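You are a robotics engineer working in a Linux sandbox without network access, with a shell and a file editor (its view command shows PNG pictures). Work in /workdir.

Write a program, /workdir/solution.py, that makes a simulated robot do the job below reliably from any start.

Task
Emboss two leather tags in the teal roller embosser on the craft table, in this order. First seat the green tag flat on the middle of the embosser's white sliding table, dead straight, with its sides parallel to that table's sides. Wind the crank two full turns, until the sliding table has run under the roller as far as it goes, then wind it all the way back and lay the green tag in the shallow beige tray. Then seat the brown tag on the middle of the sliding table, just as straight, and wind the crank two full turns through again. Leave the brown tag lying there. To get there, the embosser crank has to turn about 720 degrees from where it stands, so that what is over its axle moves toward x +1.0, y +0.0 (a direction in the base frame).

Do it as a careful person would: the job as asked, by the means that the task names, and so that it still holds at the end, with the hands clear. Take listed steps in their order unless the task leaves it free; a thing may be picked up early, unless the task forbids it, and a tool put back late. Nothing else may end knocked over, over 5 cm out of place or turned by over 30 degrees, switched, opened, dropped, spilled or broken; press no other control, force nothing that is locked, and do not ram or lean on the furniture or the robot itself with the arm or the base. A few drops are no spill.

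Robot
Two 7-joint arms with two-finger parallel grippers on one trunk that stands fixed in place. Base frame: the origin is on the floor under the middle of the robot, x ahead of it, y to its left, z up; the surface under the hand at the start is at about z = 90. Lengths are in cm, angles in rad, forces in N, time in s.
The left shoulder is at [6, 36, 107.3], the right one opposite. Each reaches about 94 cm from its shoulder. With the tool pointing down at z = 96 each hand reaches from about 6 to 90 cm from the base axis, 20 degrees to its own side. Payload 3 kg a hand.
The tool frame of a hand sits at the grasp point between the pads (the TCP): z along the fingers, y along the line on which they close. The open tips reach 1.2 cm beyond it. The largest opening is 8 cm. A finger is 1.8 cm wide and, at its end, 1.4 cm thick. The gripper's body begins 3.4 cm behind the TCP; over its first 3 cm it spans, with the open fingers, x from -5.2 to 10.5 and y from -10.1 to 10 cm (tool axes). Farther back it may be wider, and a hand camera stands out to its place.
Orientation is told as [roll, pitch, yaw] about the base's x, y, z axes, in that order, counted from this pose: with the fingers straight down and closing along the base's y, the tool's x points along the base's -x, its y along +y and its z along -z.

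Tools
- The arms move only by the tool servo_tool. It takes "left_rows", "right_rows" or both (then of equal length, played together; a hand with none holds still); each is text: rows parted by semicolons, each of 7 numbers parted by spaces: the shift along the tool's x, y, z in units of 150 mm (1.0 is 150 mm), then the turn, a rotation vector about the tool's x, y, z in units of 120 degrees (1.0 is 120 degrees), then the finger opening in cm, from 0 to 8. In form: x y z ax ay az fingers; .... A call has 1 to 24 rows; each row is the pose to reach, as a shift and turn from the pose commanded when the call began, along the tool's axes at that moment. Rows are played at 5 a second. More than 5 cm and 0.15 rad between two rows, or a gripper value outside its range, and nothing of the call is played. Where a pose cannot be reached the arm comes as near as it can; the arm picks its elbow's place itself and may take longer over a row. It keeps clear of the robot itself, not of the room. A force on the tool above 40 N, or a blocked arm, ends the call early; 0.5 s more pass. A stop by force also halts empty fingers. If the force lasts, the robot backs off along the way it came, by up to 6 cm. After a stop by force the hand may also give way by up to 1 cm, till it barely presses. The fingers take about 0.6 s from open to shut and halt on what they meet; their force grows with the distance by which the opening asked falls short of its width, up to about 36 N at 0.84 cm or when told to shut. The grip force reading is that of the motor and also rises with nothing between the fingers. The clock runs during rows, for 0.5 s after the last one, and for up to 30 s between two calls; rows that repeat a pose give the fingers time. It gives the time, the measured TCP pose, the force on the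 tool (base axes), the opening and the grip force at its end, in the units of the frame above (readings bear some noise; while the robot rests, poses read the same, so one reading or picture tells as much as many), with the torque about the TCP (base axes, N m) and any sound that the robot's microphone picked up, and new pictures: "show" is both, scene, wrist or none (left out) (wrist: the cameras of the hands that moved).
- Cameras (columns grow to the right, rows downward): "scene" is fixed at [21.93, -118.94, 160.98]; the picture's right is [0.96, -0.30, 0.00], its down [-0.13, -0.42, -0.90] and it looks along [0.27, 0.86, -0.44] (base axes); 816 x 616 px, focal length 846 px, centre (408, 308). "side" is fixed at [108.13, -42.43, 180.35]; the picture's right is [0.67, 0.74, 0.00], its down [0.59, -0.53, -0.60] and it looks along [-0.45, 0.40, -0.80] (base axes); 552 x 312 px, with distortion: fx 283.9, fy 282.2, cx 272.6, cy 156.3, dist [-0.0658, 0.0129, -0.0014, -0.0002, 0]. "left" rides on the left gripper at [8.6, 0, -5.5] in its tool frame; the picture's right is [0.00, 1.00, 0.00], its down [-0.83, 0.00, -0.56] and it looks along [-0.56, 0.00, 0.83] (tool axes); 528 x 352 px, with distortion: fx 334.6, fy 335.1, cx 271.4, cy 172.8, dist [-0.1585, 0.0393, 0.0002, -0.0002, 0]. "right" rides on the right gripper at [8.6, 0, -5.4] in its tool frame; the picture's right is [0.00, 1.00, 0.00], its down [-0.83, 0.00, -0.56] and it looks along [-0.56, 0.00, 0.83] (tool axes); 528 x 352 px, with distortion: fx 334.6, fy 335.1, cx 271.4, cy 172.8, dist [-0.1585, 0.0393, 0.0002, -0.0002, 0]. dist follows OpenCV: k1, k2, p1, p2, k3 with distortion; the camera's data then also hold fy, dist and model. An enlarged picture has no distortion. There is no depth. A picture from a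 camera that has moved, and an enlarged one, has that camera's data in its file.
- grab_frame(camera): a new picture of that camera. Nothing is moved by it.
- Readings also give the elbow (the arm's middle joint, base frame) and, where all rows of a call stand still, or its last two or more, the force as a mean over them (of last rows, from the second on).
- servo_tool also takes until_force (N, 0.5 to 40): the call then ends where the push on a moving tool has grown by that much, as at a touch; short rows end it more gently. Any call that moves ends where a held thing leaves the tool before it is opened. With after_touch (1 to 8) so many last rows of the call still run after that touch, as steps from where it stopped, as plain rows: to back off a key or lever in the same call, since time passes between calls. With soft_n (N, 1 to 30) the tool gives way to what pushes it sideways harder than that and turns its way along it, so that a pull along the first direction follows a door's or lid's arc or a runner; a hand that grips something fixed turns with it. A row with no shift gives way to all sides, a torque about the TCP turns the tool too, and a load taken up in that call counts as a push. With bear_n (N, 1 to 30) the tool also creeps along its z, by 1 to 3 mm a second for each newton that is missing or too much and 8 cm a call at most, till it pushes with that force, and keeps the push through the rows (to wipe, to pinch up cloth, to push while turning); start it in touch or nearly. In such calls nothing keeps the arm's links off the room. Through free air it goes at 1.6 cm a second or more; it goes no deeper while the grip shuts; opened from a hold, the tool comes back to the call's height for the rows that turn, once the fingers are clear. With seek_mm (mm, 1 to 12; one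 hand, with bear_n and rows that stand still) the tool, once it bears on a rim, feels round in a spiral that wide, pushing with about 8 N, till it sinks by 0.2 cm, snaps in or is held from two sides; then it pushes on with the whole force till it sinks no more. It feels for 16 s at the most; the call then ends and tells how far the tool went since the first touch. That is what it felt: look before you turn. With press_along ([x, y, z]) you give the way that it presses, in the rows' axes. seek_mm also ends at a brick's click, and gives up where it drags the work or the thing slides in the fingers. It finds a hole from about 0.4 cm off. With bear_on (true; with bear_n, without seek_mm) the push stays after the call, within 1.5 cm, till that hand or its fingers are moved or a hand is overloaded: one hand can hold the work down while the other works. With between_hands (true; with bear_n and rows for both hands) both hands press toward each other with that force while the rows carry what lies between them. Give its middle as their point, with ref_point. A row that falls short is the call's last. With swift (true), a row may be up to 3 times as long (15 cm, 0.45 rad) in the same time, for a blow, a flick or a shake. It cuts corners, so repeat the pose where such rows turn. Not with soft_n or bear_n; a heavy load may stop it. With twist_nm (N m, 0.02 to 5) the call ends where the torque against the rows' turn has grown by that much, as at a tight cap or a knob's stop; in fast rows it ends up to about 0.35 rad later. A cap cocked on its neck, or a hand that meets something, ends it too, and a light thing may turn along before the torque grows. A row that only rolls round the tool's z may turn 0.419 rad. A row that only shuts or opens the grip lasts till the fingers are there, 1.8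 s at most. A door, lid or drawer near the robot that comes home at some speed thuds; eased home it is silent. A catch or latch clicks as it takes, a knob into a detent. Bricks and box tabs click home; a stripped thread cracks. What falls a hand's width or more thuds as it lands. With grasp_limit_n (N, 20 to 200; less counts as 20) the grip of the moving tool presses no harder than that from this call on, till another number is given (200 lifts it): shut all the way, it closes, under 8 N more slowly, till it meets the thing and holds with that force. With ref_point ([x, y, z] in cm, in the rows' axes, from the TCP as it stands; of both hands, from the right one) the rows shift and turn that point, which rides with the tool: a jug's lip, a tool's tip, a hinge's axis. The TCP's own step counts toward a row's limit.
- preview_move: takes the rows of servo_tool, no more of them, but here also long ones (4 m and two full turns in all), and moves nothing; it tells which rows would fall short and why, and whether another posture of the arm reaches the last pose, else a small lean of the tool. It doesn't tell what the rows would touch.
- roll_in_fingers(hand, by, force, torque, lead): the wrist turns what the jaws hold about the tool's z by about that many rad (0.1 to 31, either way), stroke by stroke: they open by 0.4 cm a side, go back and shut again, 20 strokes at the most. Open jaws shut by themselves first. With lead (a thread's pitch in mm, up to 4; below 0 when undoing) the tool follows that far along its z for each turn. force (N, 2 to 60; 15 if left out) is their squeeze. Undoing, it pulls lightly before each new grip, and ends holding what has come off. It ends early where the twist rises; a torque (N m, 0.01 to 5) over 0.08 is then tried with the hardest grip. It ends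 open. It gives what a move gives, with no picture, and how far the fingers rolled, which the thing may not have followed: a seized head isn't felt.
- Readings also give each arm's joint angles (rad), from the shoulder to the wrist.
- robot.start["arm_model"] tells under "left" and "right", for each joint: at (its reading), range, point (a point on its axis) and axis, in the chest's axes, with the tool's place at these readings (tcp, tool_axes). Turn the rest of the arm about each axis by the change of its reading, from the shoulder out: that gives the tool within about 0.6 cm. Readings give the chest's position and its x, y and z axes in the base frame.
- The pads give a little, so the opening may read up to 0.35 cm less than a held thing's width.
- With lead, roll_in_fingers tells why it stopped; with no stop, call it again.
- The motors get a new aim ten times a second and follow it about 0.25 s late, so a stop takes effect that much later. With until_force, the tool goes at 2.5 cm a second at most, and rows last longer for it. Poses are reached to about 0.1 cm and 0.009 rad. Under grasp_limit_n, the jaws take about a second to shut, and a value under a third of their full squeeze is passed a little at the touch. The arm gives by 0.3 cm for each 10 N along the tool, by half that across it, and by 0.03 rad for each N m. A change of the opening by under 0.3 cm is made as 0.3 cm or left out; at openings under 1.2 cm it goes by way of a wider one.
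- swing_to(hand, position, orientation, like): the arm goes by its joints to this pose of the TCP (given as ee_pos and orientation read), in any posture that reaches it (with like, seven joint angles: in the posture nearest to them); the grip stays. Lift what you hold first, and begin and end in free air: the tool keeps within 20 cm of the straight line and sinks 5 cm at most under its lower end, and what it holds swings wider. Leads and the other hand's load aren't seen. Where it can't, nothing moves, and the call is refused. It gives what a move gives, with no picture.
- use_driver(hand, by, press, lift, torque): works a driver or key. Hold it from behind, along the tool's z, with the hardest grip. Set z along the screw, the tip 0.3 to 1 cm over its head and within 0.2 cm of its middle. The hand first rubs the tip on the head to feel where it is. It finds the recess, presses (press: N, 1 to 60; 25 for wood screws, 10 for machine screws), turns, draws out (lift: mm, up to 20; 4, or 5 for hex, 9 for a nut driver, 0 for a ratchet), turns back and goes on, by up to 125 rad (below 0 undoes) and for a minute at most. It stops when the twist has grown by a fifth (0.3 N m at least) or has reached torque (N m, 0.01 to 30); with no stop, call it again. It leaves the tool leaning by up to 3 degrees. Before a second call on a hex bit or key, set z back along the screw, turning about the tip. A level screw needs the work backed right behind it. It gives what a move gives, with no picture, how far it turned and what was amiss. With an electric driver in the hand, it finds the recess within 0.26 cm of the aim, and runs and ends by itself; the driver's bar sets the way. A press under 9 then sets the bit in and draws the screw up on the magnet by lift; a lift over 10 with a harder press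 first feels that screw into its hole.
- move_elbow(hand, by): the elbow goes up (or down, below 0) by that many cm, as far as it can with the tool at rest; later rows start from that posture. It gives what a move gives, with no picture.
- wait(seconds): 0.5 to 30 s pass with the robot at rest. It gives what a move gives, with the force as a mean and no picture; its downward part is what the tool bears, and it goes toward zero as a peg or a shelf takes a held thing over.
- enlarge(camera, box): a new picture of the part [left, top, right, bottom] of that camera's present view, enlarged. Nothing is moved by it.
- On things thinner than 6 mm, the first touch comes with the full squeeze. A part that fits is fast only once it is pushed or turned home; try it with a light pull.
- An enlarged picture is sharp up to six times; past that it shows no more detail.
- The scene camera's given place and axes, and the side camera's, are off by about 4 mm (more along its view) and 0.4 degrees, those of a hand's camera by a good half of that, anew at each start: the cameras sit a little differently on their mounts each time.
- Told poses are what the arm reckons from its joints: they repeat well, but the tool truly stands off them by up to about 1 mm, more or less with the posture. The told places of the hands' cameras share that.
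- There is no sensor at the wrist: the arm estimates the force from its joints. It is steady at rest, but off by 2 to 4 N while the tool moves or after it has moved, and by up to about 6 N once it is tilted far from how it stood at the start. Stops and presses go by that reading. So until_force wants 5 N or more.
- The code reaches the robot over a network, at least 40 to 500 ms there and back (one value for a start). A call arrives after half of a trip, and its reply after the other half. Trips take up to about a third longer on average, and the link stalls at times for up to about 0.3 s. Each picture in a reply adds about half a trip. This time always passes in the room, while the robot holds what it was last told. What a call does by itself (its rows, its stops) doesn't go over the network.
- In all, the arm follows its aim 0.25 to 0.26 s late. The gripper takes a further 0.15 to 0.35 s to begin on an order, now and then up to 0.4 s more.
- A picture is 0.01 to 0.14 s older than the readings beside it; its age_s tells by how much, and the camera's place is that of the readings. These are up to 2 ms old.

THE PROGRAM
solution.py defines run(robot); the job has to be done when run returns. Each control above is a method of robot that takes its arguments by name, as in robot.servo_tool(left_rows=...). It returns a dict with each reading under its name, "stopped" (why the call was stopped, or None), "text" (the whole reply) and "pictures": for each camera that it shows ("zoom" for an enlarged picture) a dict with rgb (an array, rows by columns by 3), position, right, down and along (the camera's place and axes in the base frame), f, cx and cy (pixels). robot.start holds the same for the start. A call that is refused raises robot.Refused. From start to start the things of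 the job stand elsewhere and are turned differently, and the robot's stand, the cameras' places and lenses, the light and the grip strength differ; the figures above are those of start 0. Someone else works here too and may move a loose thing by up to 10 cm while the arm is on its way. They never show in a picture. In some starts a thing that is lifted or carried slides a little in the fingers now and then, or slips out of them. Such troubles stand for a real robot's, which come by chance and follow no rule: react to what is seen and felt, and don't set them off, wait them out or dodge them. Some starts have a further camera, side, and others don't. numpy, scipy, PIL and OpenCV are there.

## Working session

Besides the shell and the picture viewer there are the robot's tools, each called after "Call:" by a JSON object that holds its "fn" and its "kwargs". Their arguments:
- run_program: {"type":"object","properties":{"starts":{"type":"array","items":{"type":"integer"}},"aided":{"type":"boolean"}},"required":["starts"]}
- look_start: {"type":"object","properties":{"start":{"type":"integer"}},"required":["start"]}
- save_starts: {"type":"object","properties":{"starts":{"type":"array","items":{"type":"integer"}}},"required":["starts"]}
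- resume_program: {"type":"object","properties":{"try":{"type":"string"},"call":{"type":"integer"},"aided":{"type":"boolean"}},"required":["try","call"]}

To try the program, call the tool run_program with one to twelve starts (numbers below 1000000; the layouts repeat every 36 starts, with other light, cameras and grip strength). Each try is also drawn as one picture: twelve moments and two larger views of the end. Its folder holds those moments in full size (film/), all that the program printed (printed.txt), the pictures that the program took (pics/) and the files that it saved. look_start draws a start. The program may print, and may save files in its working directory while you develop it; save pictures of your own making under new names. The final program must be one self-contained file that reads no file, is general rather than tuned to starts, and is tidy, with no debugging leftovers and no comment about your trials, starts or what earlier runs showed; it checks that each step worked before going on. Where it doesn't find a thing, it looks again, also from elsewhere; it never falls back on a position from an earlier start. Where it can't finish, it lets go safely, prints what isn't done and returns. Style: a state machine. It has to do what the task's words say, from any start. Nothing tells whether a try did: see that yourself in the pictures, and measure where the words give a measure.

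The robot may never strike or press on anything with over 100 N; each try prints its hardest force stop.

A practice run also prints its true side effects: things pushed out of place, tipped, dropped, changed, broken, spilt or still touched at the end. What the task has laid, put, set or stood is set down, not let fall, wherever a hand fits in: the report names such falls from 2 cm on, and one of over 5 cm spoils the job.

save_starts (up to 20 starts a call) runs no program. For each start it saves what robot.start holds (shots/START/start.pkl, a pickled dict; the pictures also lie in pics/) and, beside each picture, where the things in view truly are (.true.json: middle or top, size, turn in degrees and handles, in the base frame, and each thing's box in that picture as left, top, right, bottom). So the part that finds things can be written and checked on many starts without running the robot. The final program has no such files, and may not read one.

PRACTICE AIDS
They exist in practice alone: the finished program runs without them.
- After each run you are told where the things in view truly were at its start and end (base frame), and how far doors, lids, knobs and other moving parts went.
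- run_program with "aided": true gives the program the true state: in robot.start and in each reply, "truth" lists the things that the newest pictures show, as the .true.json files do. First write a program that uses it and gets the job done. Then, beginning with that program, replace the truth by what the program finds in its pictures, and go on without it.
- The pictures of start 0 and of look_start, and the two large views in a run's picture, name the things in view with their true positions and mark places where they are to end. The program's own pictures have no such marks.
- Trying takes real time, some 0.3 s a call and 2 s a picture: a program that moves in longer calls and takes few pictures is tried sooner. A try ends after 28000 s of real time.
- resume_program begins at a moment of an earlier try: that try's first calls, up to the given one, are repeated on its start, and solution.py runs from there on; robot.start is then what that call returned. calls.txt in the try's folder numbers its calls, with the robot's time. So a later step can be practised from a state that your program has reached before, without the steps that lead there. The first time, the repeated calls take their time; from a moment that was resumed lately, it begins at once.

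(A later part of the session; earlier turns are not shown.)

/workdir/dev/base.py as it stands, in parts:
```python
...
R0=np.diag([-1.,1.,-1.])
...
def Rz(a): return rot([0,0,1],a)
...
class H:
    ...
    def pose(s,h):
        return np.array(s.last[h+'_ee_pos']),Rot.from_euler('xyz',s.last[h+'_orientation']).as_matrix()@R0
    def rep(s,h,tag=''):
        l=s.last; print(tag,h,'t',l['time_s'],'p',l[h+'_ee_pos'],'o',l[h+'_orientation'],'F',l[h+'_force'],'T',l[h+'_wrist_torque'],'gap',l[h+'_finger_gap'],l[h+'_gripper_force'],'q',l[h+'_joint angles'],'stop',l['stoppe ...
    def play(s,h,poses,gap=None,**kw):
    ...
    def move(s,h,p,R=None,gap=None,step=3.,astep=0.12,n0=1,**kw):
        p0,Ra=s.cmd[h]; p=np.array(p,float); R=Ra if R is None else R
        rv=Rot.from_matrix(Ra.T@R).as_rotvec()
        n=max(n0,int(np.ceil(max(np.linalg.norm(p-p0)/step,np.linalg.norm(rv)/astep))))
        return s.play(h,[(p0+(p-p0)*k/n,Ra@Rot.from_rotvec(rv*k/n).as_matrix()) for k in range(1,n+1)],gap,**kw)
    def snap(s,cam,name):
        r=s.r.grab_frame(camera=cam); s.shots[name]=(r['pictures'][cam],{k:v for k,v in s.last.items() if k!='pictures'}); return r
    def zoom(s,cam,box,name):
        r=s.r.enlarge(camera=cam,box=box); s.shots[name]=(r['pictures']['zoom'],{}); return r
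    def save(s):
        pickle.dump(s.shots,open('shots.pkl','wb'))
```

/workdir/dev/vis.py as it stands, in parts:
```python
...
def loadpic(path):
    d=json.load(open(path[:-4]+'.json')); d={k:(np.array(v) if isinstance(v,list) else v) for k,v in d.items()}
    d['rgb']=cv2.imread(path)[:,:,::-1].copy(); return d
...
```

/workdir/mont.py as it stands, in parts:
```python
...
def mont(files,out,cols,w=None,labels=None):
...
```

View /workdir/v/a.png

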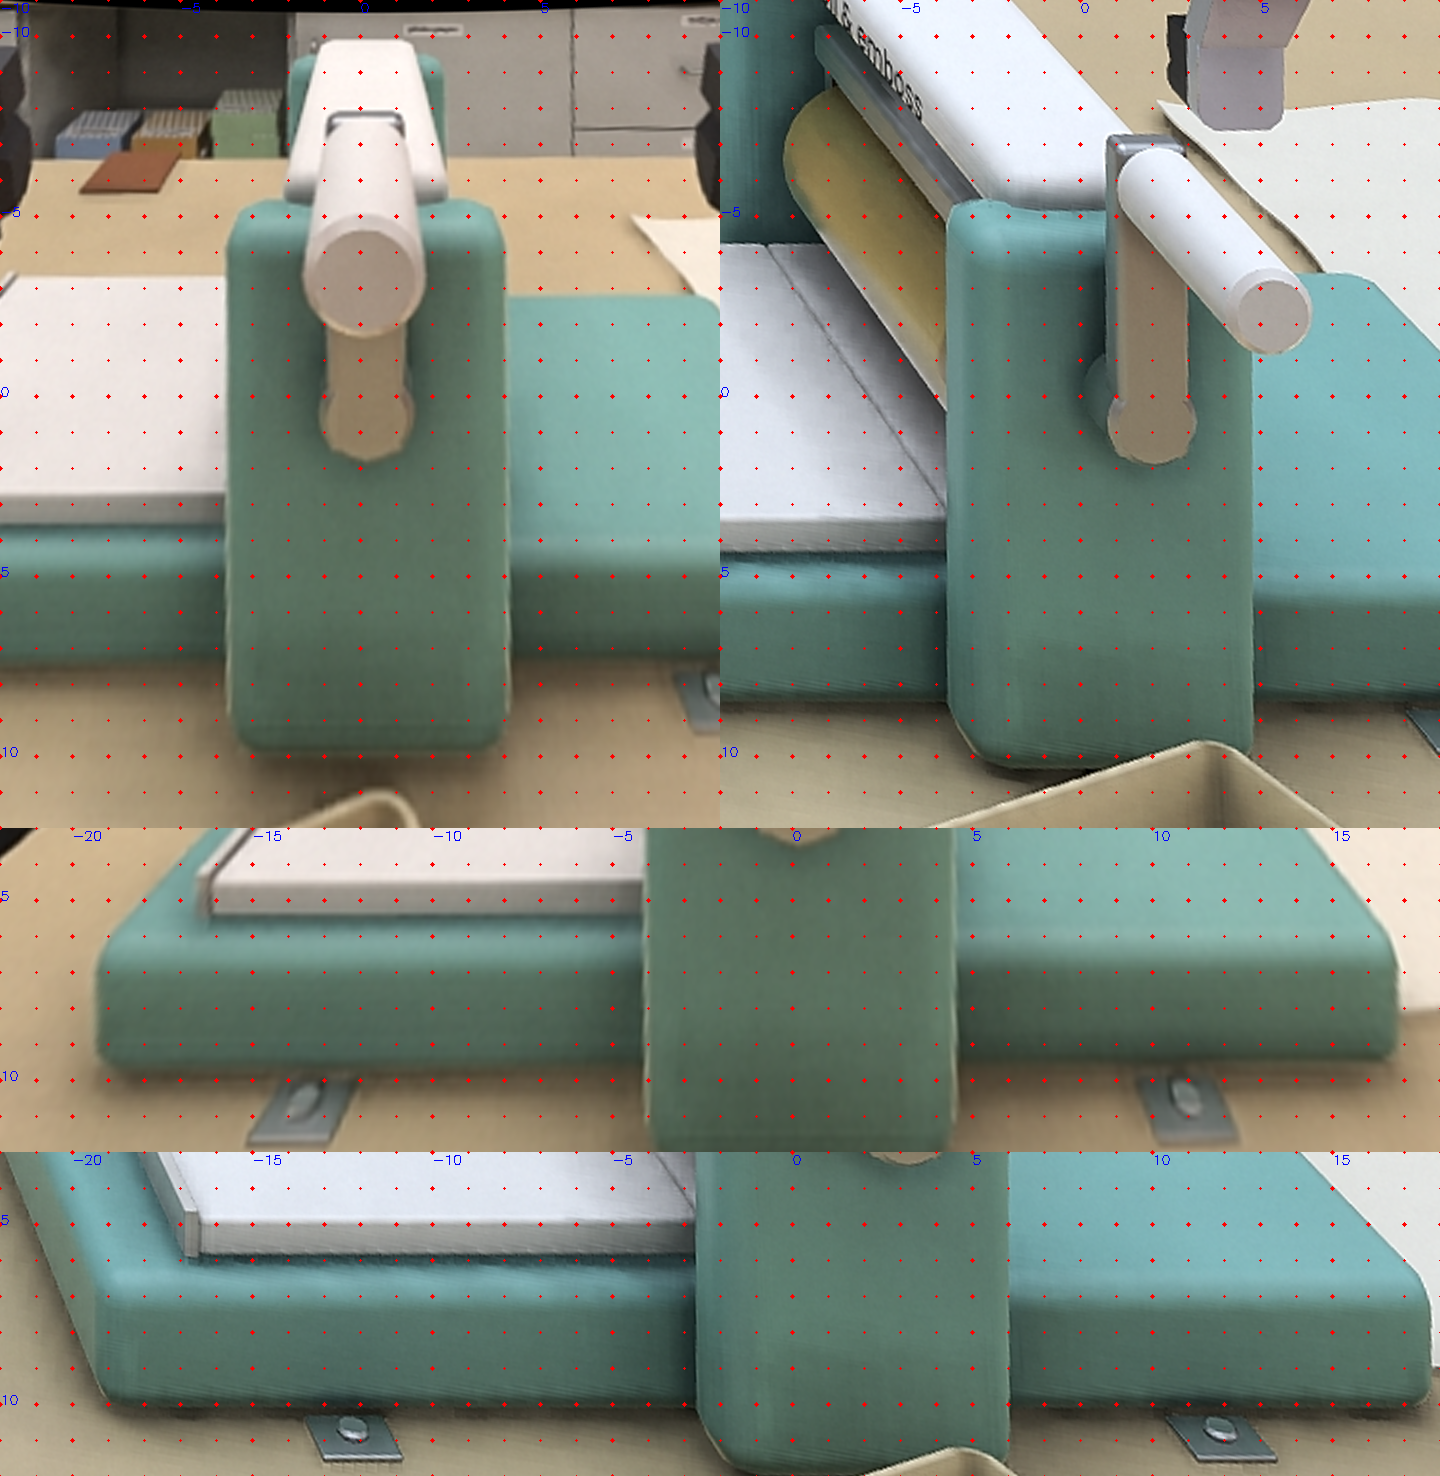

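```bash
cd /workdir; cat > dev/truth.py <<'E'
import json,glob,numpy as np
def layout(s):
    L={'tags':[]}
    for f in sorted(glob.glob(f'/workdir/shots/{s}/pics/*.true.json')):
        T=json.load(open(f))['things']; tags=[t for t in T if t['name']=='leather tag']
        if len(tags)>len(L['tags']): L['tags']=tags
        for t in T:
            if t['name']=='embosser crank':
                ax=np.array(t['axis']); yaw=np.round(np.degrees(np.arctan2(-ax[0],ax[1]))); L['yaw']=np.radians(yaw)
                L['pivot']=np.array(t['pivot'])
            if t['name']=='embosser table' and 'top' in t: L['seat']=np.array(t['top'])
            if t['name']=='finished work tray' and 'centre' in t: L['tray']=(np.array(t['centre'][:2]),np.radians(t['yaw']))
    c,s_=np.cos(L['yaw']),np.sin(L['yaw']); L['R']=np.array([[c,-s_,0],[s_,c,0],[0,0,1]])
    o=(L['pivot']+L['R']@[0,12,-11]+L['seat']+L['R']@[11.5,0,-5])/2; L['o']=o
    return L
E
python3 -c "
import sys; sys.path.insert(0,'dev')
from vis import *; from truth import *
P='runs/003_start0/pics/'
for n,p in (('008_right',[70.15,-11,103.3]),('001_zoom',[75.3,-11,102.2])):
    c=loadpic(P+n+'.png')['position']; p=np.array(p); t=(107.5-c[2])/(p[2]-c[2]); print(c+t*(p-c),t)
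im=np.full((6*330,6*330,3),255,np.uint8)
for s in range(36):
    L=layout(s); R=L['R'][:2,:2]; o=L['o'][:2]
    ox,oy=(s%6)*330+165,(s//6)*330+200
    def px(P): P=np.array(P,float); return np.c_[ox-P[:,1]*3.2,oy-P[:,0]*3.2-30].astype(np.int32)
    def rect(c,a,w,h): return np.array([[w,h],[-w,h],[-w,-h],[w,-h]])@np.array([[np.cos(a),np.sin(a)],[-np.sin(a),np.cos(a)]])+c
    cv2.polylines(im,[px(rect([-1.3,0],0,18.3,8.5)),px(rect([0,0],0,4,11))],True,(150,150,0),1)
    cv2.polylines(im,[px(rect([0,-16.5],0,3,4))],True,(0,0,255),1)
    for k,t in enumerate(L['tags']): cv2.polylines(im,[px(rect(R.T@(t['centre'][:2]-o),np.radians(t['yaw'])-L['yaw'],3,4.5))],True,[(0,130,0),(0,70,160)][k],2)
    if 'tray' in L: cv2.polylines(im,[px(rect(R.T@(L['tray'][0]-o),L['tray'][1]-L['yaw'],13,10))],True,(60,120,160),1)
    for y in (36,-36): cv2.circle(im,tuple(px([R.T@(np.array([6,y])-o)*0.6])[0]),2,(0,0,0),-1)
    cv2.putText(im,f'{s} {np.round(o)} {np.degrees(L[\"yaw\"]):.0f}',(ox-150,oy-130),0,0.5,(0,0,0),1)
cv2.imwrite('v/a.png',im)
"
```

```text
[ 70.16100437 -20.1079476  107.5       ] 0.633187772925764
[ 70.48780197 -20.73259612 107.5       ] 0.9098332766247023
```

View /workdir/v/a.png

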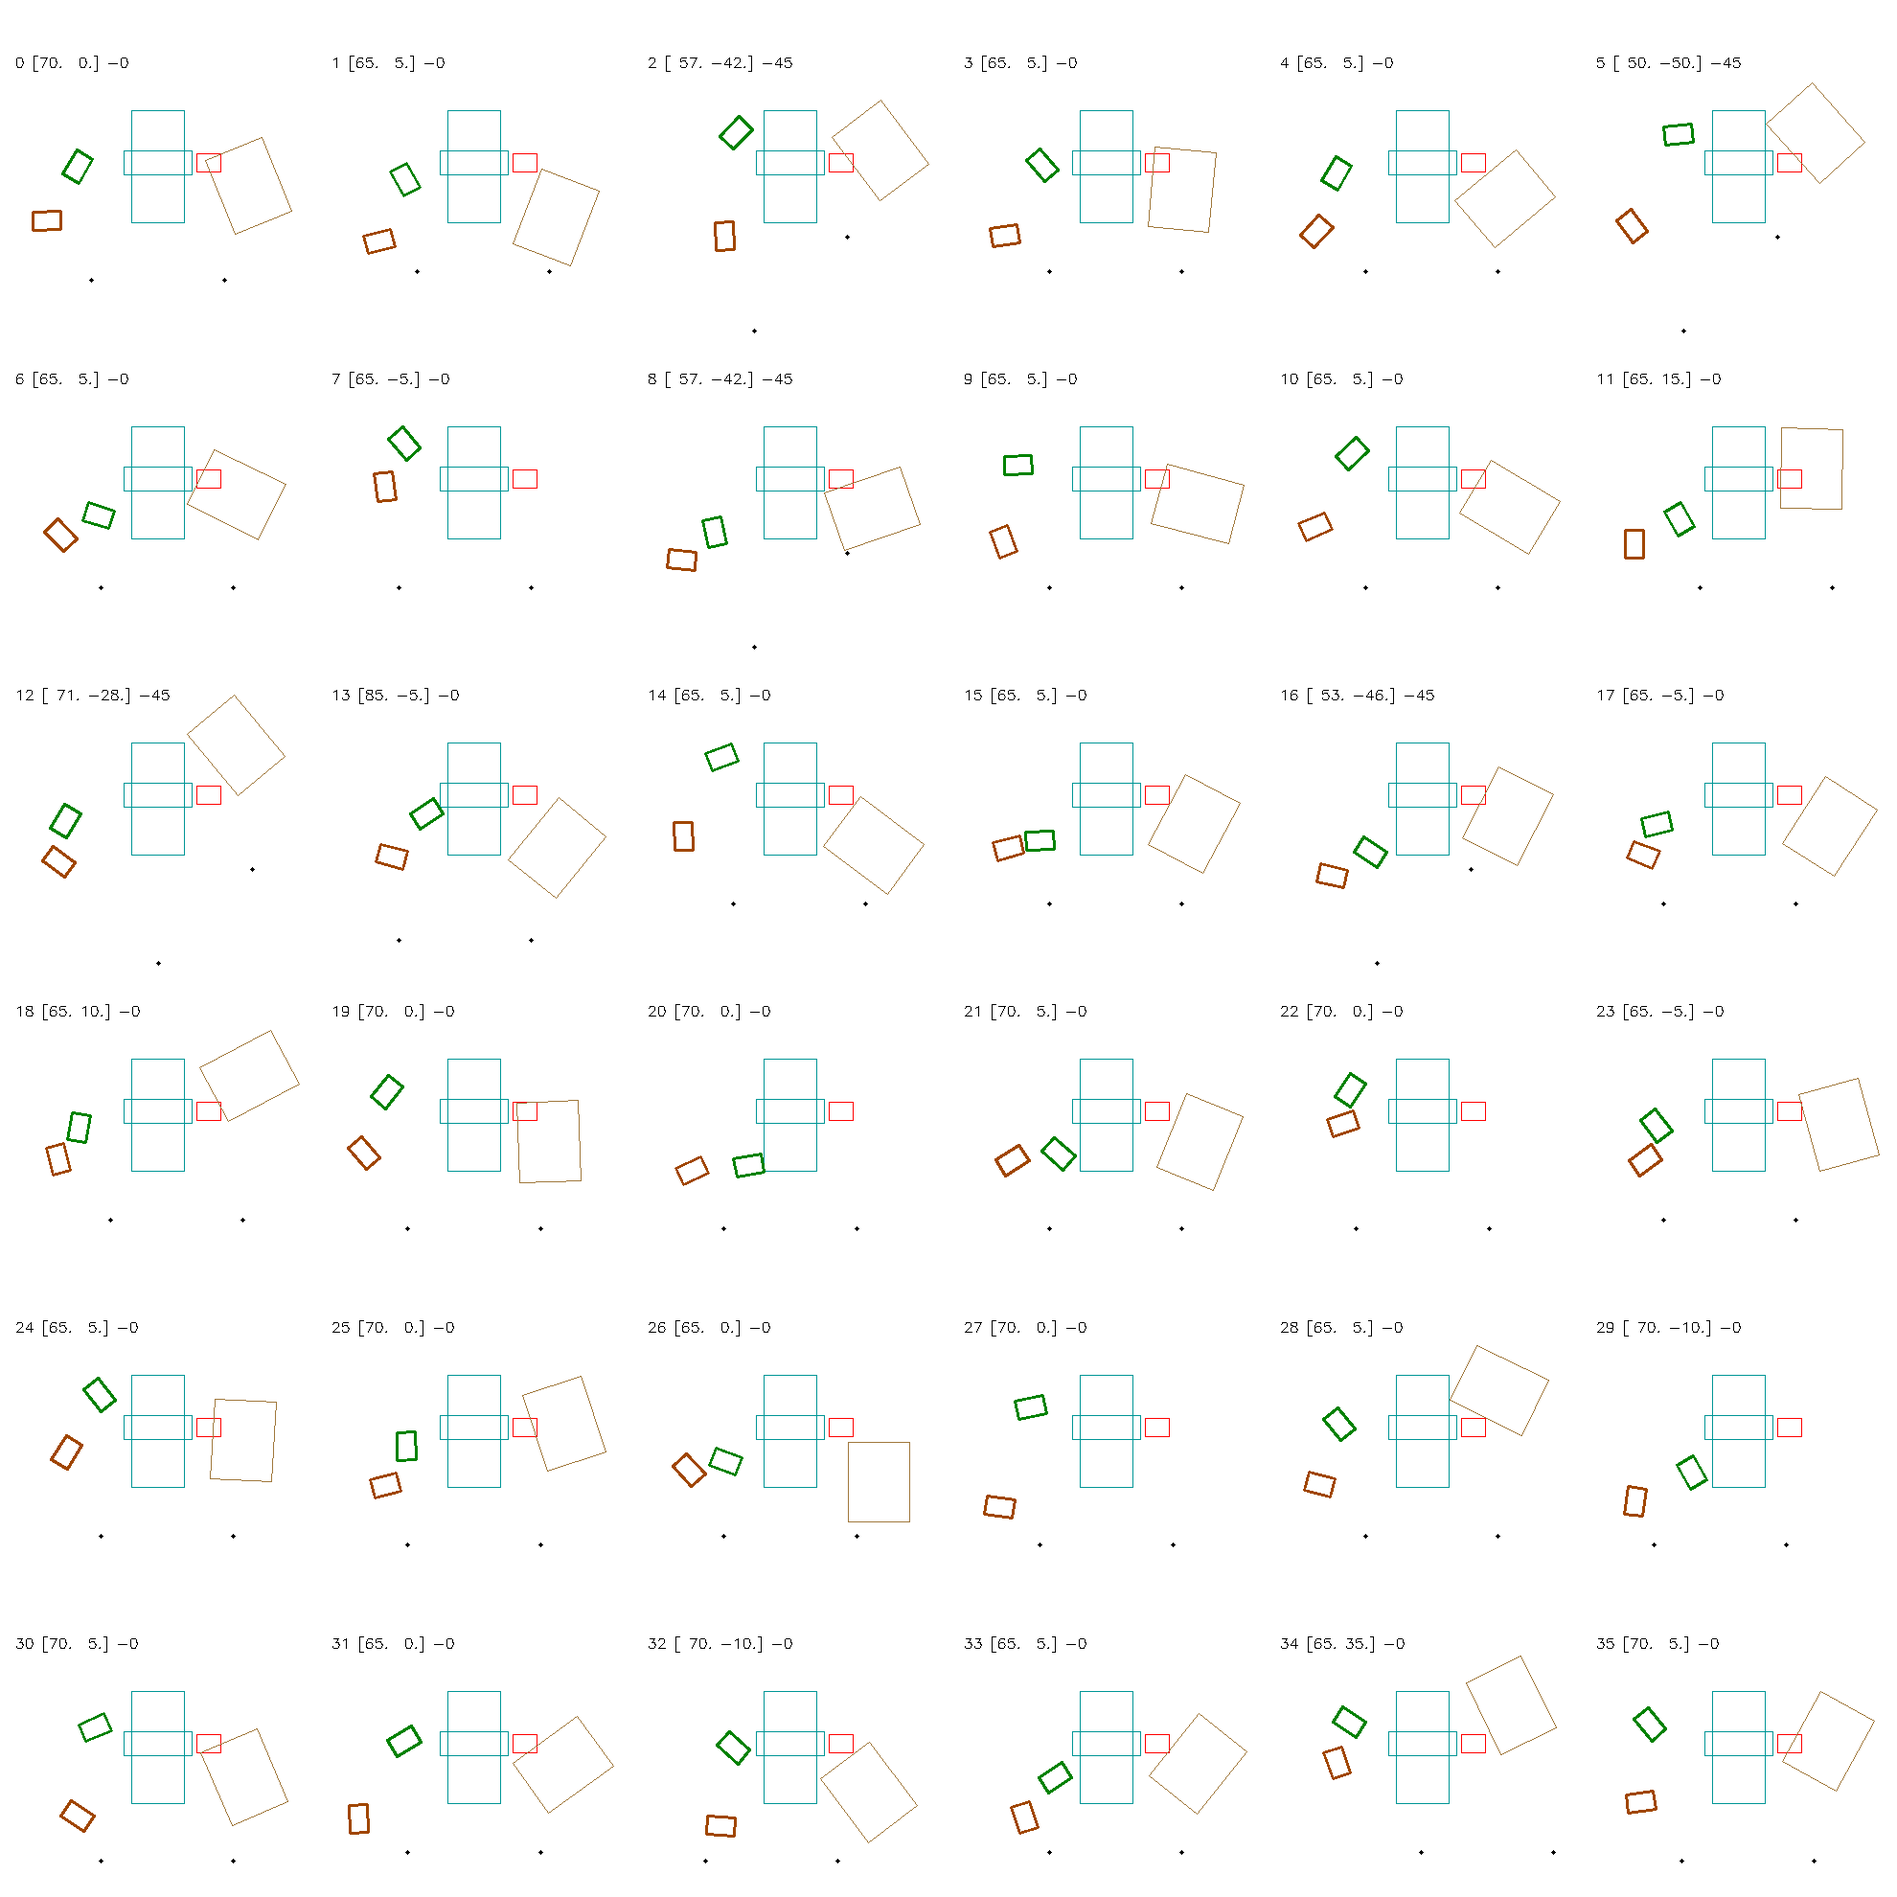

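```bash
cd /workdir; python3 -c "
import json
for s in (7,20): print([ (t['name'],t.get('centre'),t.get('top')) for t in json.load(open(f'shots/{s}/pics/000_right.true.json'))['things']])
"
cat > dev/e2.py <<'E'
def tr(r,name,key='centre'): return [t for t in r['truth'] if t['name']==name and key in t]
def run(robot):
    h=H(robot); st=robot.start
    seat=np.array(tr(st,'embosser table','top')[0]['top']); o=seat+[11.5,0,-5]
    tag=tr(st,'leather tag')[0]
    a=np.radians((tag['yaw']+90+90)%180-90); R=Rz(a)@R0; c=np.array(tag['centre'])
    h.move('left',[c[0],c[1],100],R,gap=8); h.rep('left'); h.snap('left','above')
    h.move('left',[c[0],c[1],92.2],R); h.rep('left'); h.snap('left','low')
    h.move('left',[c[0],c[1],90.5],R,n0=8,until_force=6); h.rep('left','touch'); print(h.last['text'].split('\n')[0:2],h.last['stopped'])
    p=h.pose('left')[0]; h.move('left',p+[0,0,0.15],R); h.rep('left','backed')
    h.move('left',p+[0,0,0.15],R,gap=0,n0=1); h.rep('left','grip'); h.snap('left','grip')
    h.move('left',p+[0,0,9],R,show='wrist'); h.rep('left','lift'); print(tr(h.last,'leather tag'))
    h.move('left',[seat[0]-3,c[1]*.5,101],R0); h.move('left',seat+[0,0,4],R0,show='wrist'); h.rep('left','over'); print(tr(h.last,'leather tag'))
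    h.move('left',seat+[0,0,0.4],R0,n0=12,until_force=6); h.rep('left','touch')
    p=h.pose('left')[0]; h.move('left',p+[0,0,0.05],R0); h.move('left',p+[0,0,0.05],R0,gap=8); h.rep('left','open')
    h.move('left',p+[-3,0,12],R0,show='wrist'); print(tr(h.last,'leather tag'))
    h.move('left',[50,30,115],R0)
    Rc=Rz(np.pi/2)@R0
    def cp(t): return o+[6.5*np.sin(t),-18.3,11+6.5*np.cos(t)]
    h.move('right',cp(0)+[0,0,7],Rc); h.snap('right','c0')
    h.move('right',cp(0),Rc,until_force=8); h.rep('right','at')
    h.move('right',cp(0),Rc,gap=0); h.rep('right','grip'); h.snap('right','c1')
    cam=st['pictures']['scene']; d=o+[0,-17,9]-cam['position']; u=cam['f']*(d@cam['right'])/(d@cam['along'])+408; v=cam['f']*(d@cam['down'])/(d@cam['along'])+308
    for k in range(16):
        ts=np.radians(45*k+np.arange(1,5)*45/4)
        ok=h.play('right',[(cp(t),Rc) for t in ts]); h.rep('right',f'{45*k+45}')
        if k in (3,4) or not ok: r=h.zoom('scene',[u-100,v-75,u+100,v+75],f'z{k}')
        else: r=h.last
        print('    ',[(t['name'][9:],t.get('now'),t.get('centre'),t.get('yaw')) for t in r['truth'] if 'centre' in t and t['name'] in('embosser crank','finished work tray','embosser yoke','leather tag')])
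        if not ok: break
    h.move('right',h.cmd['right'][0],Rc,gap=5); h.move('right',h.cmd['right'][0]+[0,0,10],Rc)
    h.snap('scene','end')
    h.save()
E
cat dev/base.py dev/e2.py > solution.py
```

```text
[('leather tag', [76.6, 17.7, 90.2], None), ('embosser table', None, [53.5, -5.0, 95.0]), ('embosser crank', [65.0, -19.7, 105.3], None), ('finished work tray', None, [80.8, -30.3, 90.2]), ('leather tag', [62.5, 24.1, 90.2], None), ('embosser yoke', [65.0, -5.0, 101.2], None), ('embosser roller', [65.0, -5.0, 97.8], None), ('embosser table', [58.3, -5.0, 94.5], None), ('badge press lever', [59.2, -68.1, 127.0], None)]
[('leather tag', [52.3, 13.5, 90.2], None), ('embosser table', None, [58.5, 0.0, 95.0]), ('embosser crank', [70.0, -14.8, 105.3], None), ('finished work tray', None, [66.0, -31.0, 90.2]), ('leather tag', [50.6, 32.1, 90.2], None), ('embosser yoke', [70.0, 0.0, 101.2], None), ('embosser table', [63.3, 0.0, 94.5], None), ('embosser roller', [70.0, 0.0, 97.8], None)]
```

Call:
{"fn": "run_program", "kwargs": {"starts": [0,11], "aided": true}}

```text
start 0: the program ran to its end; ended at 46 s after 29 calls; force stops 1, the hardest at 40 N; side effects: none; picture: runs/004_start0/film.png
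truly, at the start (base frame, cm): leather tag middle [68.8, 26.2, 90.2], turned 60.0 degrees; embosser table top [58.5, 0.0, 95.0], turned -90.0 degrees; embosser crank middle [70.0, -14.7, 105.3], turned to 0.0 degrees (shut 0.0, open 720.0); finished work tray top [62.4, -29.5, 90.2], turned -158.0 degrees; leather tag middle [51.1, 36.2, 90.2], turned -179.0 degrees; badge press ram middle [64.0, -57.0, 105.1], slid to -0.0 (shut 0.0, open 5.0); finished work tray middle [62.4, -29.5, 92.0], turned -158.0 degrees; badge press lever middle [64.2, -63.1, 127.0], turned to -0.0 degrees (shut 0.0, open 65.0); embosser yoke middle [70.0, 0.0, 101.2], slid to -0.0 (shut 0.0, open 0.8); embosser roller middle [70.0, 0.0, 97.8], turned to 0.0 degrees (shut 0.0, open 360.0); embosser table middle [63.3, 0.0, 94.5], slid to 0.0 (shut 0.0, open 16.0)
truly, at the end (base frame, cm): leather tag middle [76.4, 29.7, 90.2], turned 58.0 degrees; embosser table top [61.6, 0.0, 95.0], turned -90.0 degrees; embosser crank middle [72.9, -14.7, 97.8], turned to 137.8 degrees (shut 0.0, open 720.0); finished work tray top [60.3, -30.4, 90.2], turned -154.0 degrees; leather tag middle [51.1, 36.2, 90.2], turned -179.0 degrees; embosser yoke middle [70.0, 0.0, 101.2], slid to -0.0 (shut 0.0, open 0.8); embosser roller middle [70.0, 0.0, 97.8], turned to 0.0 degrees (shut 0.0, open 360.0); embosser table middle [66.3, 0.0, 94.5], slid to 3.06 (shut 0.0, open 16.0); finished work tray middle [60.3, -30.4, 92.0], turned -154.0 degrees; felt pen middle [109.1, -25.0, 90.8], turned -90.0 degrees; felt pen middle [109.1, -28.5, 90.8], turned -87.0 degrees; badge press ram middle [64.0, -57.0, 105.1], slid to -0.0 (shut 0.0, open 5.0); felt pen middle [109.1, -32.0, 90.8], turned -84.0 degrees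; printed canvas middle [103.1, 10.1, 90.1], its own corners [[87.2, -6.4, 90.2], [117.5, -6.6, 90.5], [118.3, 25.7, 90.1], [88.1, 25.9, 90.6]], 100% lying open
truly, parts that move: embosser crank turns from 0 (shut) to 720 (open) degrees: 0 at the start, 0 to 144.7 on the way, 137.8 at the end; badge press ram slides from 0 (shut) to 50 (open) mm: -0 at the start, -0 to -0 on the way, -0 at the end; badge press lever turns from 0 (shut) to 65 (open) degrees: -0 at the start, -0 to -0 on the way, -0 at the end; embosser yoke slides from 0 (shut) to 8 (open) mm: -0 at the start, -0 to -0 on the way, -0 at the end; embosser roller turns from 0 (shut) to 360 (open) degrees: 0 at the start, 0 to 0 on the way, 0 at the end; embosser table slides from 0 (shut) to 160 (open) mm: 0 at the start, 0 to 32.2 on the way, 30.6 at the end; craft pen drawer slides from 0 (shut) to 368 (open) mm: 0 at the start, 0 to 0 on the way, 0 at the end
4], 'yaw': 58.0, 'tilt': 0, 'foot_top_z': [90.0, 90.4]}, {'name': 'leather tag', 'centre': [51.1, 36.2, 90.2], 'size': [6.0, 9.0, 0.4], 'yaw': -179.0, 'tilt': 0, 'foot_top_z': [90.0, 90.4]}]
at right t 33.5 p [70.03, -18.33, 107.52] o [-0.002, -0.003, 1.571] F [-0.9, -0.4, 1.3] T [0.1, -0.18, 0.01] gap 8.01 0.1 q [0.113, 0.361, 0.183, 1.576, -0.065, 1.21, -1.262] stop None cmd [ 70.  -18.3 107.5]
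grip right t 35.1 p [70.04, -18.34, 107.55] o [0.0, 0.0, 1.571] F [-1.4, -1.0, 1.3] T [0.15, -0.32, 0.14] gap 2.16 36.3 q [0.117, 0.363, 0.182, 1.571, -0.07, 1.215, -1.26] stop None cmd [ 70.  -18.3 107.5]
45 right t 37.0 p [74.51, -18.32, 105.65] o [0.009, 0.0, 1.571] F [-6.9, -1.2, 3.8] T [-0.07, -0.08, -0.14] gap 2.11 35.7 q [0.124, 0.534, 0.171, 1.354, -0.089, 1.267, -1.271] stop None cmd [ 74.6 -18.3 105.6]
     [('ag', None, [76.4, 29.7, 90.2], 58.0), ('crank', 43.7, [73.0, -14.7, 104.1], None), ('ag', None, [51.1, 36.2, 90.2], -179.0), ('yoke', -0.0, [70.0, 0.0, 101.2], None), ('work tray', None, [62.4, -29.5, 92.0], -158.0)]
90 right t 38.6 p [76.45, -18.31, 101.43] o [0.009, 0.0, 1.571] F [-2.8, -0.7, 9.9] T [-0.02, 0.08, -0.09] gap 2.16 36.1 q [0.127, 0.634, 0.166, 1.304, -0.101, 1.222, -1.274] stop None cmd [ 76.5 -18.3 101. ]
     [('ag', None, [76.4, 29.7, 90.2], 58.0), ('crank', 83.2, [74.2, -14.7, 101.5], None), ('ag', None, [51.1, 36.2, 90.2], -179.0), ('yoke', -0.0, [70.0, 0.0, 101.2], None), ('work tray', None, [62.4, -29.5, 92.0], -158.0)]
135 right t 40.2 p [74.91, -18.29, 95.66] o [0.007, 0.0, 1.571] F [15.3, 2.7, -6.5] T [0.05, 0.08, 0.0] gap 1.76 35.7 q [0.122, 0.621, 0.166, 1.473, -0.108, 1.061, -1.26] stop None cmd [ 74.6 -18.3  96.4]
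     [('ag', None, [76.4, 29.7, 90.2], 58.0), ('crank', 130.9, [73.2, -14.7, 98.2], None), ('ag', None, [51.1, 36.2, 90.2], -179.0), ('work tray', None, [62.4, -29.5, 92.0], -158.0), ('yoke', -0.0, [70.0, 0.0, 101.2], None)]
180 right t 41.5 p [73.61, -18.64, 93.97] o [0.04, -0.018, 1.557] F [7.7, -6.4, -10.0] T [0.11, -0.07, -0.05] gap 0.0 28.2 q [0.106, 0.614, 0.175, 1.527, -0.084, 1.042, -1.264] stop stopped in row 3 (right hand): the force on the tool passed its limit at 40 N (the readings are from after the stop); the commanded pose is now the measured one cmd [ 73.61 -18.64  93.97]
     [('ag', None, [76.4, 29.7, 90.2], 58.0), ('crank', 144.7, [72.5, -14.7, 97.5], None), ('ag', None, [51.1, 36.2, 90.2], -179.0), ('work tray', None, [61.7, -29.8, 92.0], -157.0), ('yoke', -0.0, [70.0, 0.0, 101.2], None)]

start 11: the program ran to its end; ended at 39 s after 29 calls; force stops 1, the hardest at 44 N; side effects: none; picture: runs/004_start11/film.png
truly, at the start (base frame, cm): leather tag middle [51.8, 34.4, 90.2], turned 120.0 degrees; embosser table top [53.5, 15.0, 95.0], turned -90.0 degrees; embosser crank middle [65.0, 0.3, 105.3], turned to 0.0 degrees (shut 0.0, open 720.0); finished work tray top [68.4, -8.7, 90.2], turned 179.0 degrees; leather tag middle [43.8, 49.1, 90.2], turned 91.0 degrees; embosser yoke middle [65.0, 15.0, 101.2], slid to -0.0 (shut 0.0, open 0.8); embosser roller middle [65.0, 15.0, 97.8], turned to 0.0 degrees (shut 0.0, open 360.0); finished work tray middle [68.4, -8.7, 92.0], turned 179.0 degrees; embosser table middle [58.3, 15.0, 94.5], slid to 0.0 (shut 0.0, open 16.0); badge press ram middle [59.0, -42.0, 105.1], slid to -0.0 (shut 0.0, open 5.0); badge press lever middle [59.2, -48.1, 127.0], turned to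 -0.0 degrees (shut 0.0, open 65.0)
truly, at the end (base frame, cm): leather tag middle [56.7, 14.9, 95.2], turned 90.0 degrees; embosser table top [56.6, 15.0, 95.0], turned -90.0 degrees; embosser crank middle [67.8, 0.3, 97.8], turned to 139.1 degrees (shut 0.0, open 720.0); finished work tray top [68.4, -8.7, 90.2], turned 179.0 degrees; leather tag middle [43.8, 49.1, 90.2], turned 91.0 degrees; finished work tray middle [68.4, -8.7, 92.0], turned 179.0 degrees; embosser yoke middle [65.0, 15.0, 101.2], slid to -0.0 (shut 0.0, open 0.8); embosser roller middle [65.0, 15.0, 97.8], turned to 0.0 degrees (shut 0.0, open 360.0); embosser table middle [61.4, 15.0, 94.5], slid to 3.09 (shut 0.0, open 16.0); felt pen middle [101.0, -4.2, 90.8], turned -90.0 degrees; felt pen middle [101.0, -7.7, 90.8], turned -87.0 degrees; felt pen middle [101.0, -11.2, 90.8], turned -84.0 degrees; badge press ram middle [59.0, -42.0, 105.1], slid to -0.0 (shut 0.0, open 5.0); printed canvas middle [98.1, 25.1, 90.1], its own corners [[82.2, 8.6, 90.2], [112.5, 8.4, 90.5], [113.3, 40.7, 90.1], [83.1, 40.9, 90.6]], 100% lying open; craft pen drawer middle [53.7, 26.7, 70.4], slid to 0.0 (shut 0.0, open 36.8)
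truly, parts that move: embosser crank turns from 0 (shut) to 720 (open) degrees: 0 at the start, 0 to 146.5 on the way, 139.1 at the end; embosser yoke slides from 0 (shut) to 8 (open) mm: -0 at the start, -0 to -0 on the way, -0 at the end; embosser roller turns from 0 (shut) to 360 (open) degrees: 0 at the start, 0 to 0 on the way, 0 at the end; embosser table slides from 0 (shut) to 160 (open) mm: 0 at the start, 0 to 32.6 on the way, 30.9 at the end; badge press ram slides from 0 (shut) to 50 (open) mm: -0 at the start, -0 to -0 on the way, -0 at the end; badge press lever turns from 0 (shut) to 65 (open) degrees: -0 at the start, -0 to -0 on the way, -0 at the end; craft pen drawer slides from 0 (shut) to 368 (open) mm: 0 at the start, 0 to 0 on the way, 0 at the end
[53.6, 14.9, 95.2], 'size': [6.0, 9.0, 0.4], 'yaw': 90.0, 'tilt': 0, 'foot_top_z': [95.0, 95.4]}, {'name': 'leather tag', 'centre': [43.8, 49.1, 90.2], 'size': [6.0, 9.0, 0.4], 'yaw': 91.0, 'tilt': 0, 'foot_top_z': [90.0, 90.4]}]
at right t 28.1 p [65.03, -3.32, 107.43] o [-0.001, 0.002, 1.571] F [0.4, 0.7, 2.2] T [0.12, 0.1, 0.12] gap 8.0 0.1 q [0.342, 0.401, 0.201, 1.52, -0.086, 1.23, -1.014] stop None cmd [ 65.   -3.3 107.5]
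grip right t 29.5 p [65.04, -3.32, 107.48] o [-0.001, 0.002, 1.571] F [1.1, 0.6, 2.5] T [0.17, 0.11, 0.09] gap 2.15 31.2 q [0.342, 0.4, 0.201, 1.518, -0.086, 1.23, -1.014] stop None cmd [ 65.   -3.3 107.5]
45 right t 31.1 p [69.51, -3.3, 105.74] o [0.007, 0.002, 1.571] F [-3.7, 0.3, 5.2] T [-0.18, 0.17, 0.11] gap 2.12 31.0 q [0.339, 0.562, 0.188, 1.311, -0.101, 1.285, -1.044] stop None cmd [ 69.6  -3.3 105.6]
     [('ag', None, [54.5, 14.9, 95.2], 90.0), ('crank', 44.4, [68.0, 0.3, 104.1], None), ('ag', None, [43.8, 49.1, 90.2], 91.0), ('work tray', None, [68.4, -8.7, 92.0], 179.0), ('yoke', -0.0, [65.0, 15.0, 101.2], None)]
90 right t 32.5 p [71.42, -3.28, 101.4] o [0.01, -0.002, 1.571] F [-2.7, -0.6, 9.9] T [-0.18, 0.42, 0.19] gap 2.15 31.5 q [0.335, 0.656, 0.182, 1.269, -0.11, 1.237, -1.054] stop None cmd [ 71.5  -3.3 101. ]
     [('ag', None, [55.4, 14.9, 95.2], 90.0), ('crank', 84.1, [69.3, 0.3, 101.4], None), ('ag', None, [43.8, 49.1, 90.2], 91.0), ('work tray', None, [68.4, -8.7, 92.0], 179.0), ('yoke', -0.0, [65.0, 15.0, 101.2], None)]
135 right t 33.9 p [70.09, -3.29, 96.02] o [0.007, -0.002, 1.571] F [21.3, 6.9, -1.3] T [0.24, 0.74, 0.4] gap 1.98 30.8 q [0.332, 0.648, 0.183, 1.424, -0.119, 1.086, -1.037] stop None cmd [69.6 -3.3 96.4]
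     [('ag', None, [56.4, 14.9, 95.2], 90.0), ('crank', 127.7, [68.4, 0.3, 98.4], None), ('ag', None, [43.8, 49.1, 90.2], 91.0), ('work tray', None, [68.4, -8.7, 92.0], 179.0), ('yoke', -0.0, [65.0, 15.0, 101.2], None)]
180 right t 35.2 p [68.43, -3.59, 93.77] o [0.033, -0.019, 1.564] F [5.8, -3.3, -8.7] T [0.46, 0.31, 0.19] gap 0.0 23.9 q [0.318, 0.63, 0.194, 1.513, -0.096, 1.031, -1.038] stop stopped in row 4 (right hand): the force on the tool passed its limit at 44 N (the readings are from after the stop); the commanded pose is now the measured one cmd [68.43 -3.59 93.77]
     [('ag', None, [56.8, 14.9, 95.2], 90.0), ('crank', 146.2, [67.4, 0.3, 97.4], None), ('ag', None, [43.8, 49.1, 90.2], 91.0), ('work tray', None, [68.4, -8.7, 92.0], 179.0), ('yoke', -0.0, [65.0, 15.0, 101.2], None)]
```

```bash
cd /workdir; ls runs/004_start11/pics/*.png | tr '\n' ' '; grep -v "^\[{" runs/004_start11/printed.txt | cut -c1-260 | head -11; python3 -c "
import sys; sys.path.insert(0,'dev')
from vis import *; from mont import mont
S=pickle.load(open('runs/004_start11/shots.pkl','rb')); S0=pickle.load(open('runs/004_start0/shots.pkl','rb'))
mont([S[k][0]['rgb'][:,:,::-1] for k in ('above','low','grip','c0','c1')]+[S['z3'][0]['rgb'][60:,:,::-1],S0['z3'][0]['rgb'][60:,:,::-1]],'v/a.png',3,600)
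"
```

```text
runs/004_start11/pics/000_left.png runs/004_start11/pics/000_right.png runs/004_start11/pics/000_scene.png runs/004_start11/pics/000_side.png runs/004_start11/pics/002_left.png runs/004_start11/pics/004_left.png runs/004_start11/pics/009_left.png runs/004_start11/pics/010_left.png runs/004_start11/pics/013_left.png runs/004_start11/pics/018_left.png runs/004_start11/pics/022_right.png runs/004_start11/pics/025_right.png runs/004_start11/pics/032_zoom.png runs/004_start11/pics/035_scene.png  left t 2.8 p [51.78, 34.41, 100.08] o [0.0, 0.003, 0.522] F [-0.6, 0.0, -1.0] T [0.11, 0.02, 0.04] gap 8.0 0.0 q [0.017, -0.171, 0.016, 2.461, 0.005, 0.855, 0.553] stop None cmd [ 51.8  34.4 100. ]
 left t 4.1 p [51.82, 34.43, 92.21] o [0.0, 0.003, 0.52] F [0.4, 0.9, -0.5] T [-0.18, 0.0, 0.09] gap 8.0 0.1 q [0.017, -0.016, 0.017, 2.524, 0.002, 0.635, 0.553] stop None cmd [51.8 34.4 92.2]
touch left t 6.3 p [51.81, 34.42, 91.19] o [0.0, 0.003, 0.52] F [-0.7, 0.7, -1.6] T [-0.17, -0.05, 0.22] gap 8.0 0.1 q [0.017, 0.007, 0.017, 2.529, 0.002, 0.607, 0.553] stop stopped in row 8 (left hand): the force on the tool changed by as much as was asked; t
['time_s: 6.3', 'left_ee_pos: [51.81, 34.42, 91.19]'] stopped in row 8 (left hand): the force on the tool changed by as much as was asked; the commanded pose now lies on the row's line, as far along as the tool got
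backed left t 7.1 p [51.81, 34.42, 91.29] o [-0.005, -0.004, 0.529] F [0.2, 1.0, -1.2] T [-0.17, 0.05, 0.0] gap 8.0 0.1 q [0.017, 0.002, 0.017, 2.536, 0.007, 0.597, 0.559] stop None cmd [51.81 34.42 91.34]
grip left t 8.8 p [51.8, 34.43, 91.3] o [-0.005, -0.004, 0.529] F [0.1, 1.0, -1.1] T [-0.17, 0.06, 0.01] gap 5.9 30.7 q [0.017, 0.002, 0.016, 2.536, 0.005, 0.597, 0.559] stop None cmd [51.81 34.42 91.34]
lift left t 10.1 p [51.78, 34.4, 100.19] o [-0.002, -0.002, 0.529] F [0.0, -1.1, -0.8] T [-0.01, -0.16, 0.12] gap 5.9 30.7 q [0.017, -0.176, 0.017, 2.463, 0.003, 0.853, 0.56] stop None cmd [ 51.81  34.42 100.19]
over left t 12.9 p [53.58, 14.95, 98.92] o [0.003, -0.004, 0.005] F [-0.5, 0.0, -0.6] T [0.0, -0.15, -0.02] gap 5.9 30.4 q [0.218, 0.021, 0.201, 2.269, -0.01, 0.85, 0.429] stop None cmd [53.5 15.  99. ]
touch left t 15.9 p [53.58, 14.93, 96.27] o [-0.004, -0.003, 0.003] F [-0.7, 0.8, -1.1] T [-0.15, 0.09, 0.15] gap 5.9 30.7 q [0.216, 0.063, 0.199, 2.295, -0.016, 0.778, 0.431] stop stopped in row 12 (left hand): the force on the tool changed by as much as was 
open left t 17.8 p [53.56, 14.92, 96.32] o [0.007, 0.002, 0.004] F [-0.2, 0.1, -1.0] T [-0.12, 0.07, 0.07] gap 8.0 0.0 q [0.22, 0.066, 0.199, 2.29, -0.028, 0.792, 0.442] stop None cmd [53.58 14.93 96.32]
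at right t 28.1 p [65.03, -3.32, 107.43] o [-0.001, 0.002, 1.571] F [0.4, 0.7, 2.2] T [0.12, 0.1, 0.12] gap 8.0 0.1 q [0.342, 0.401, 0.201, 1.52, -0.086, 1.23, -1.014] stop None cmd [ 65.   -3.3 107.5]
```

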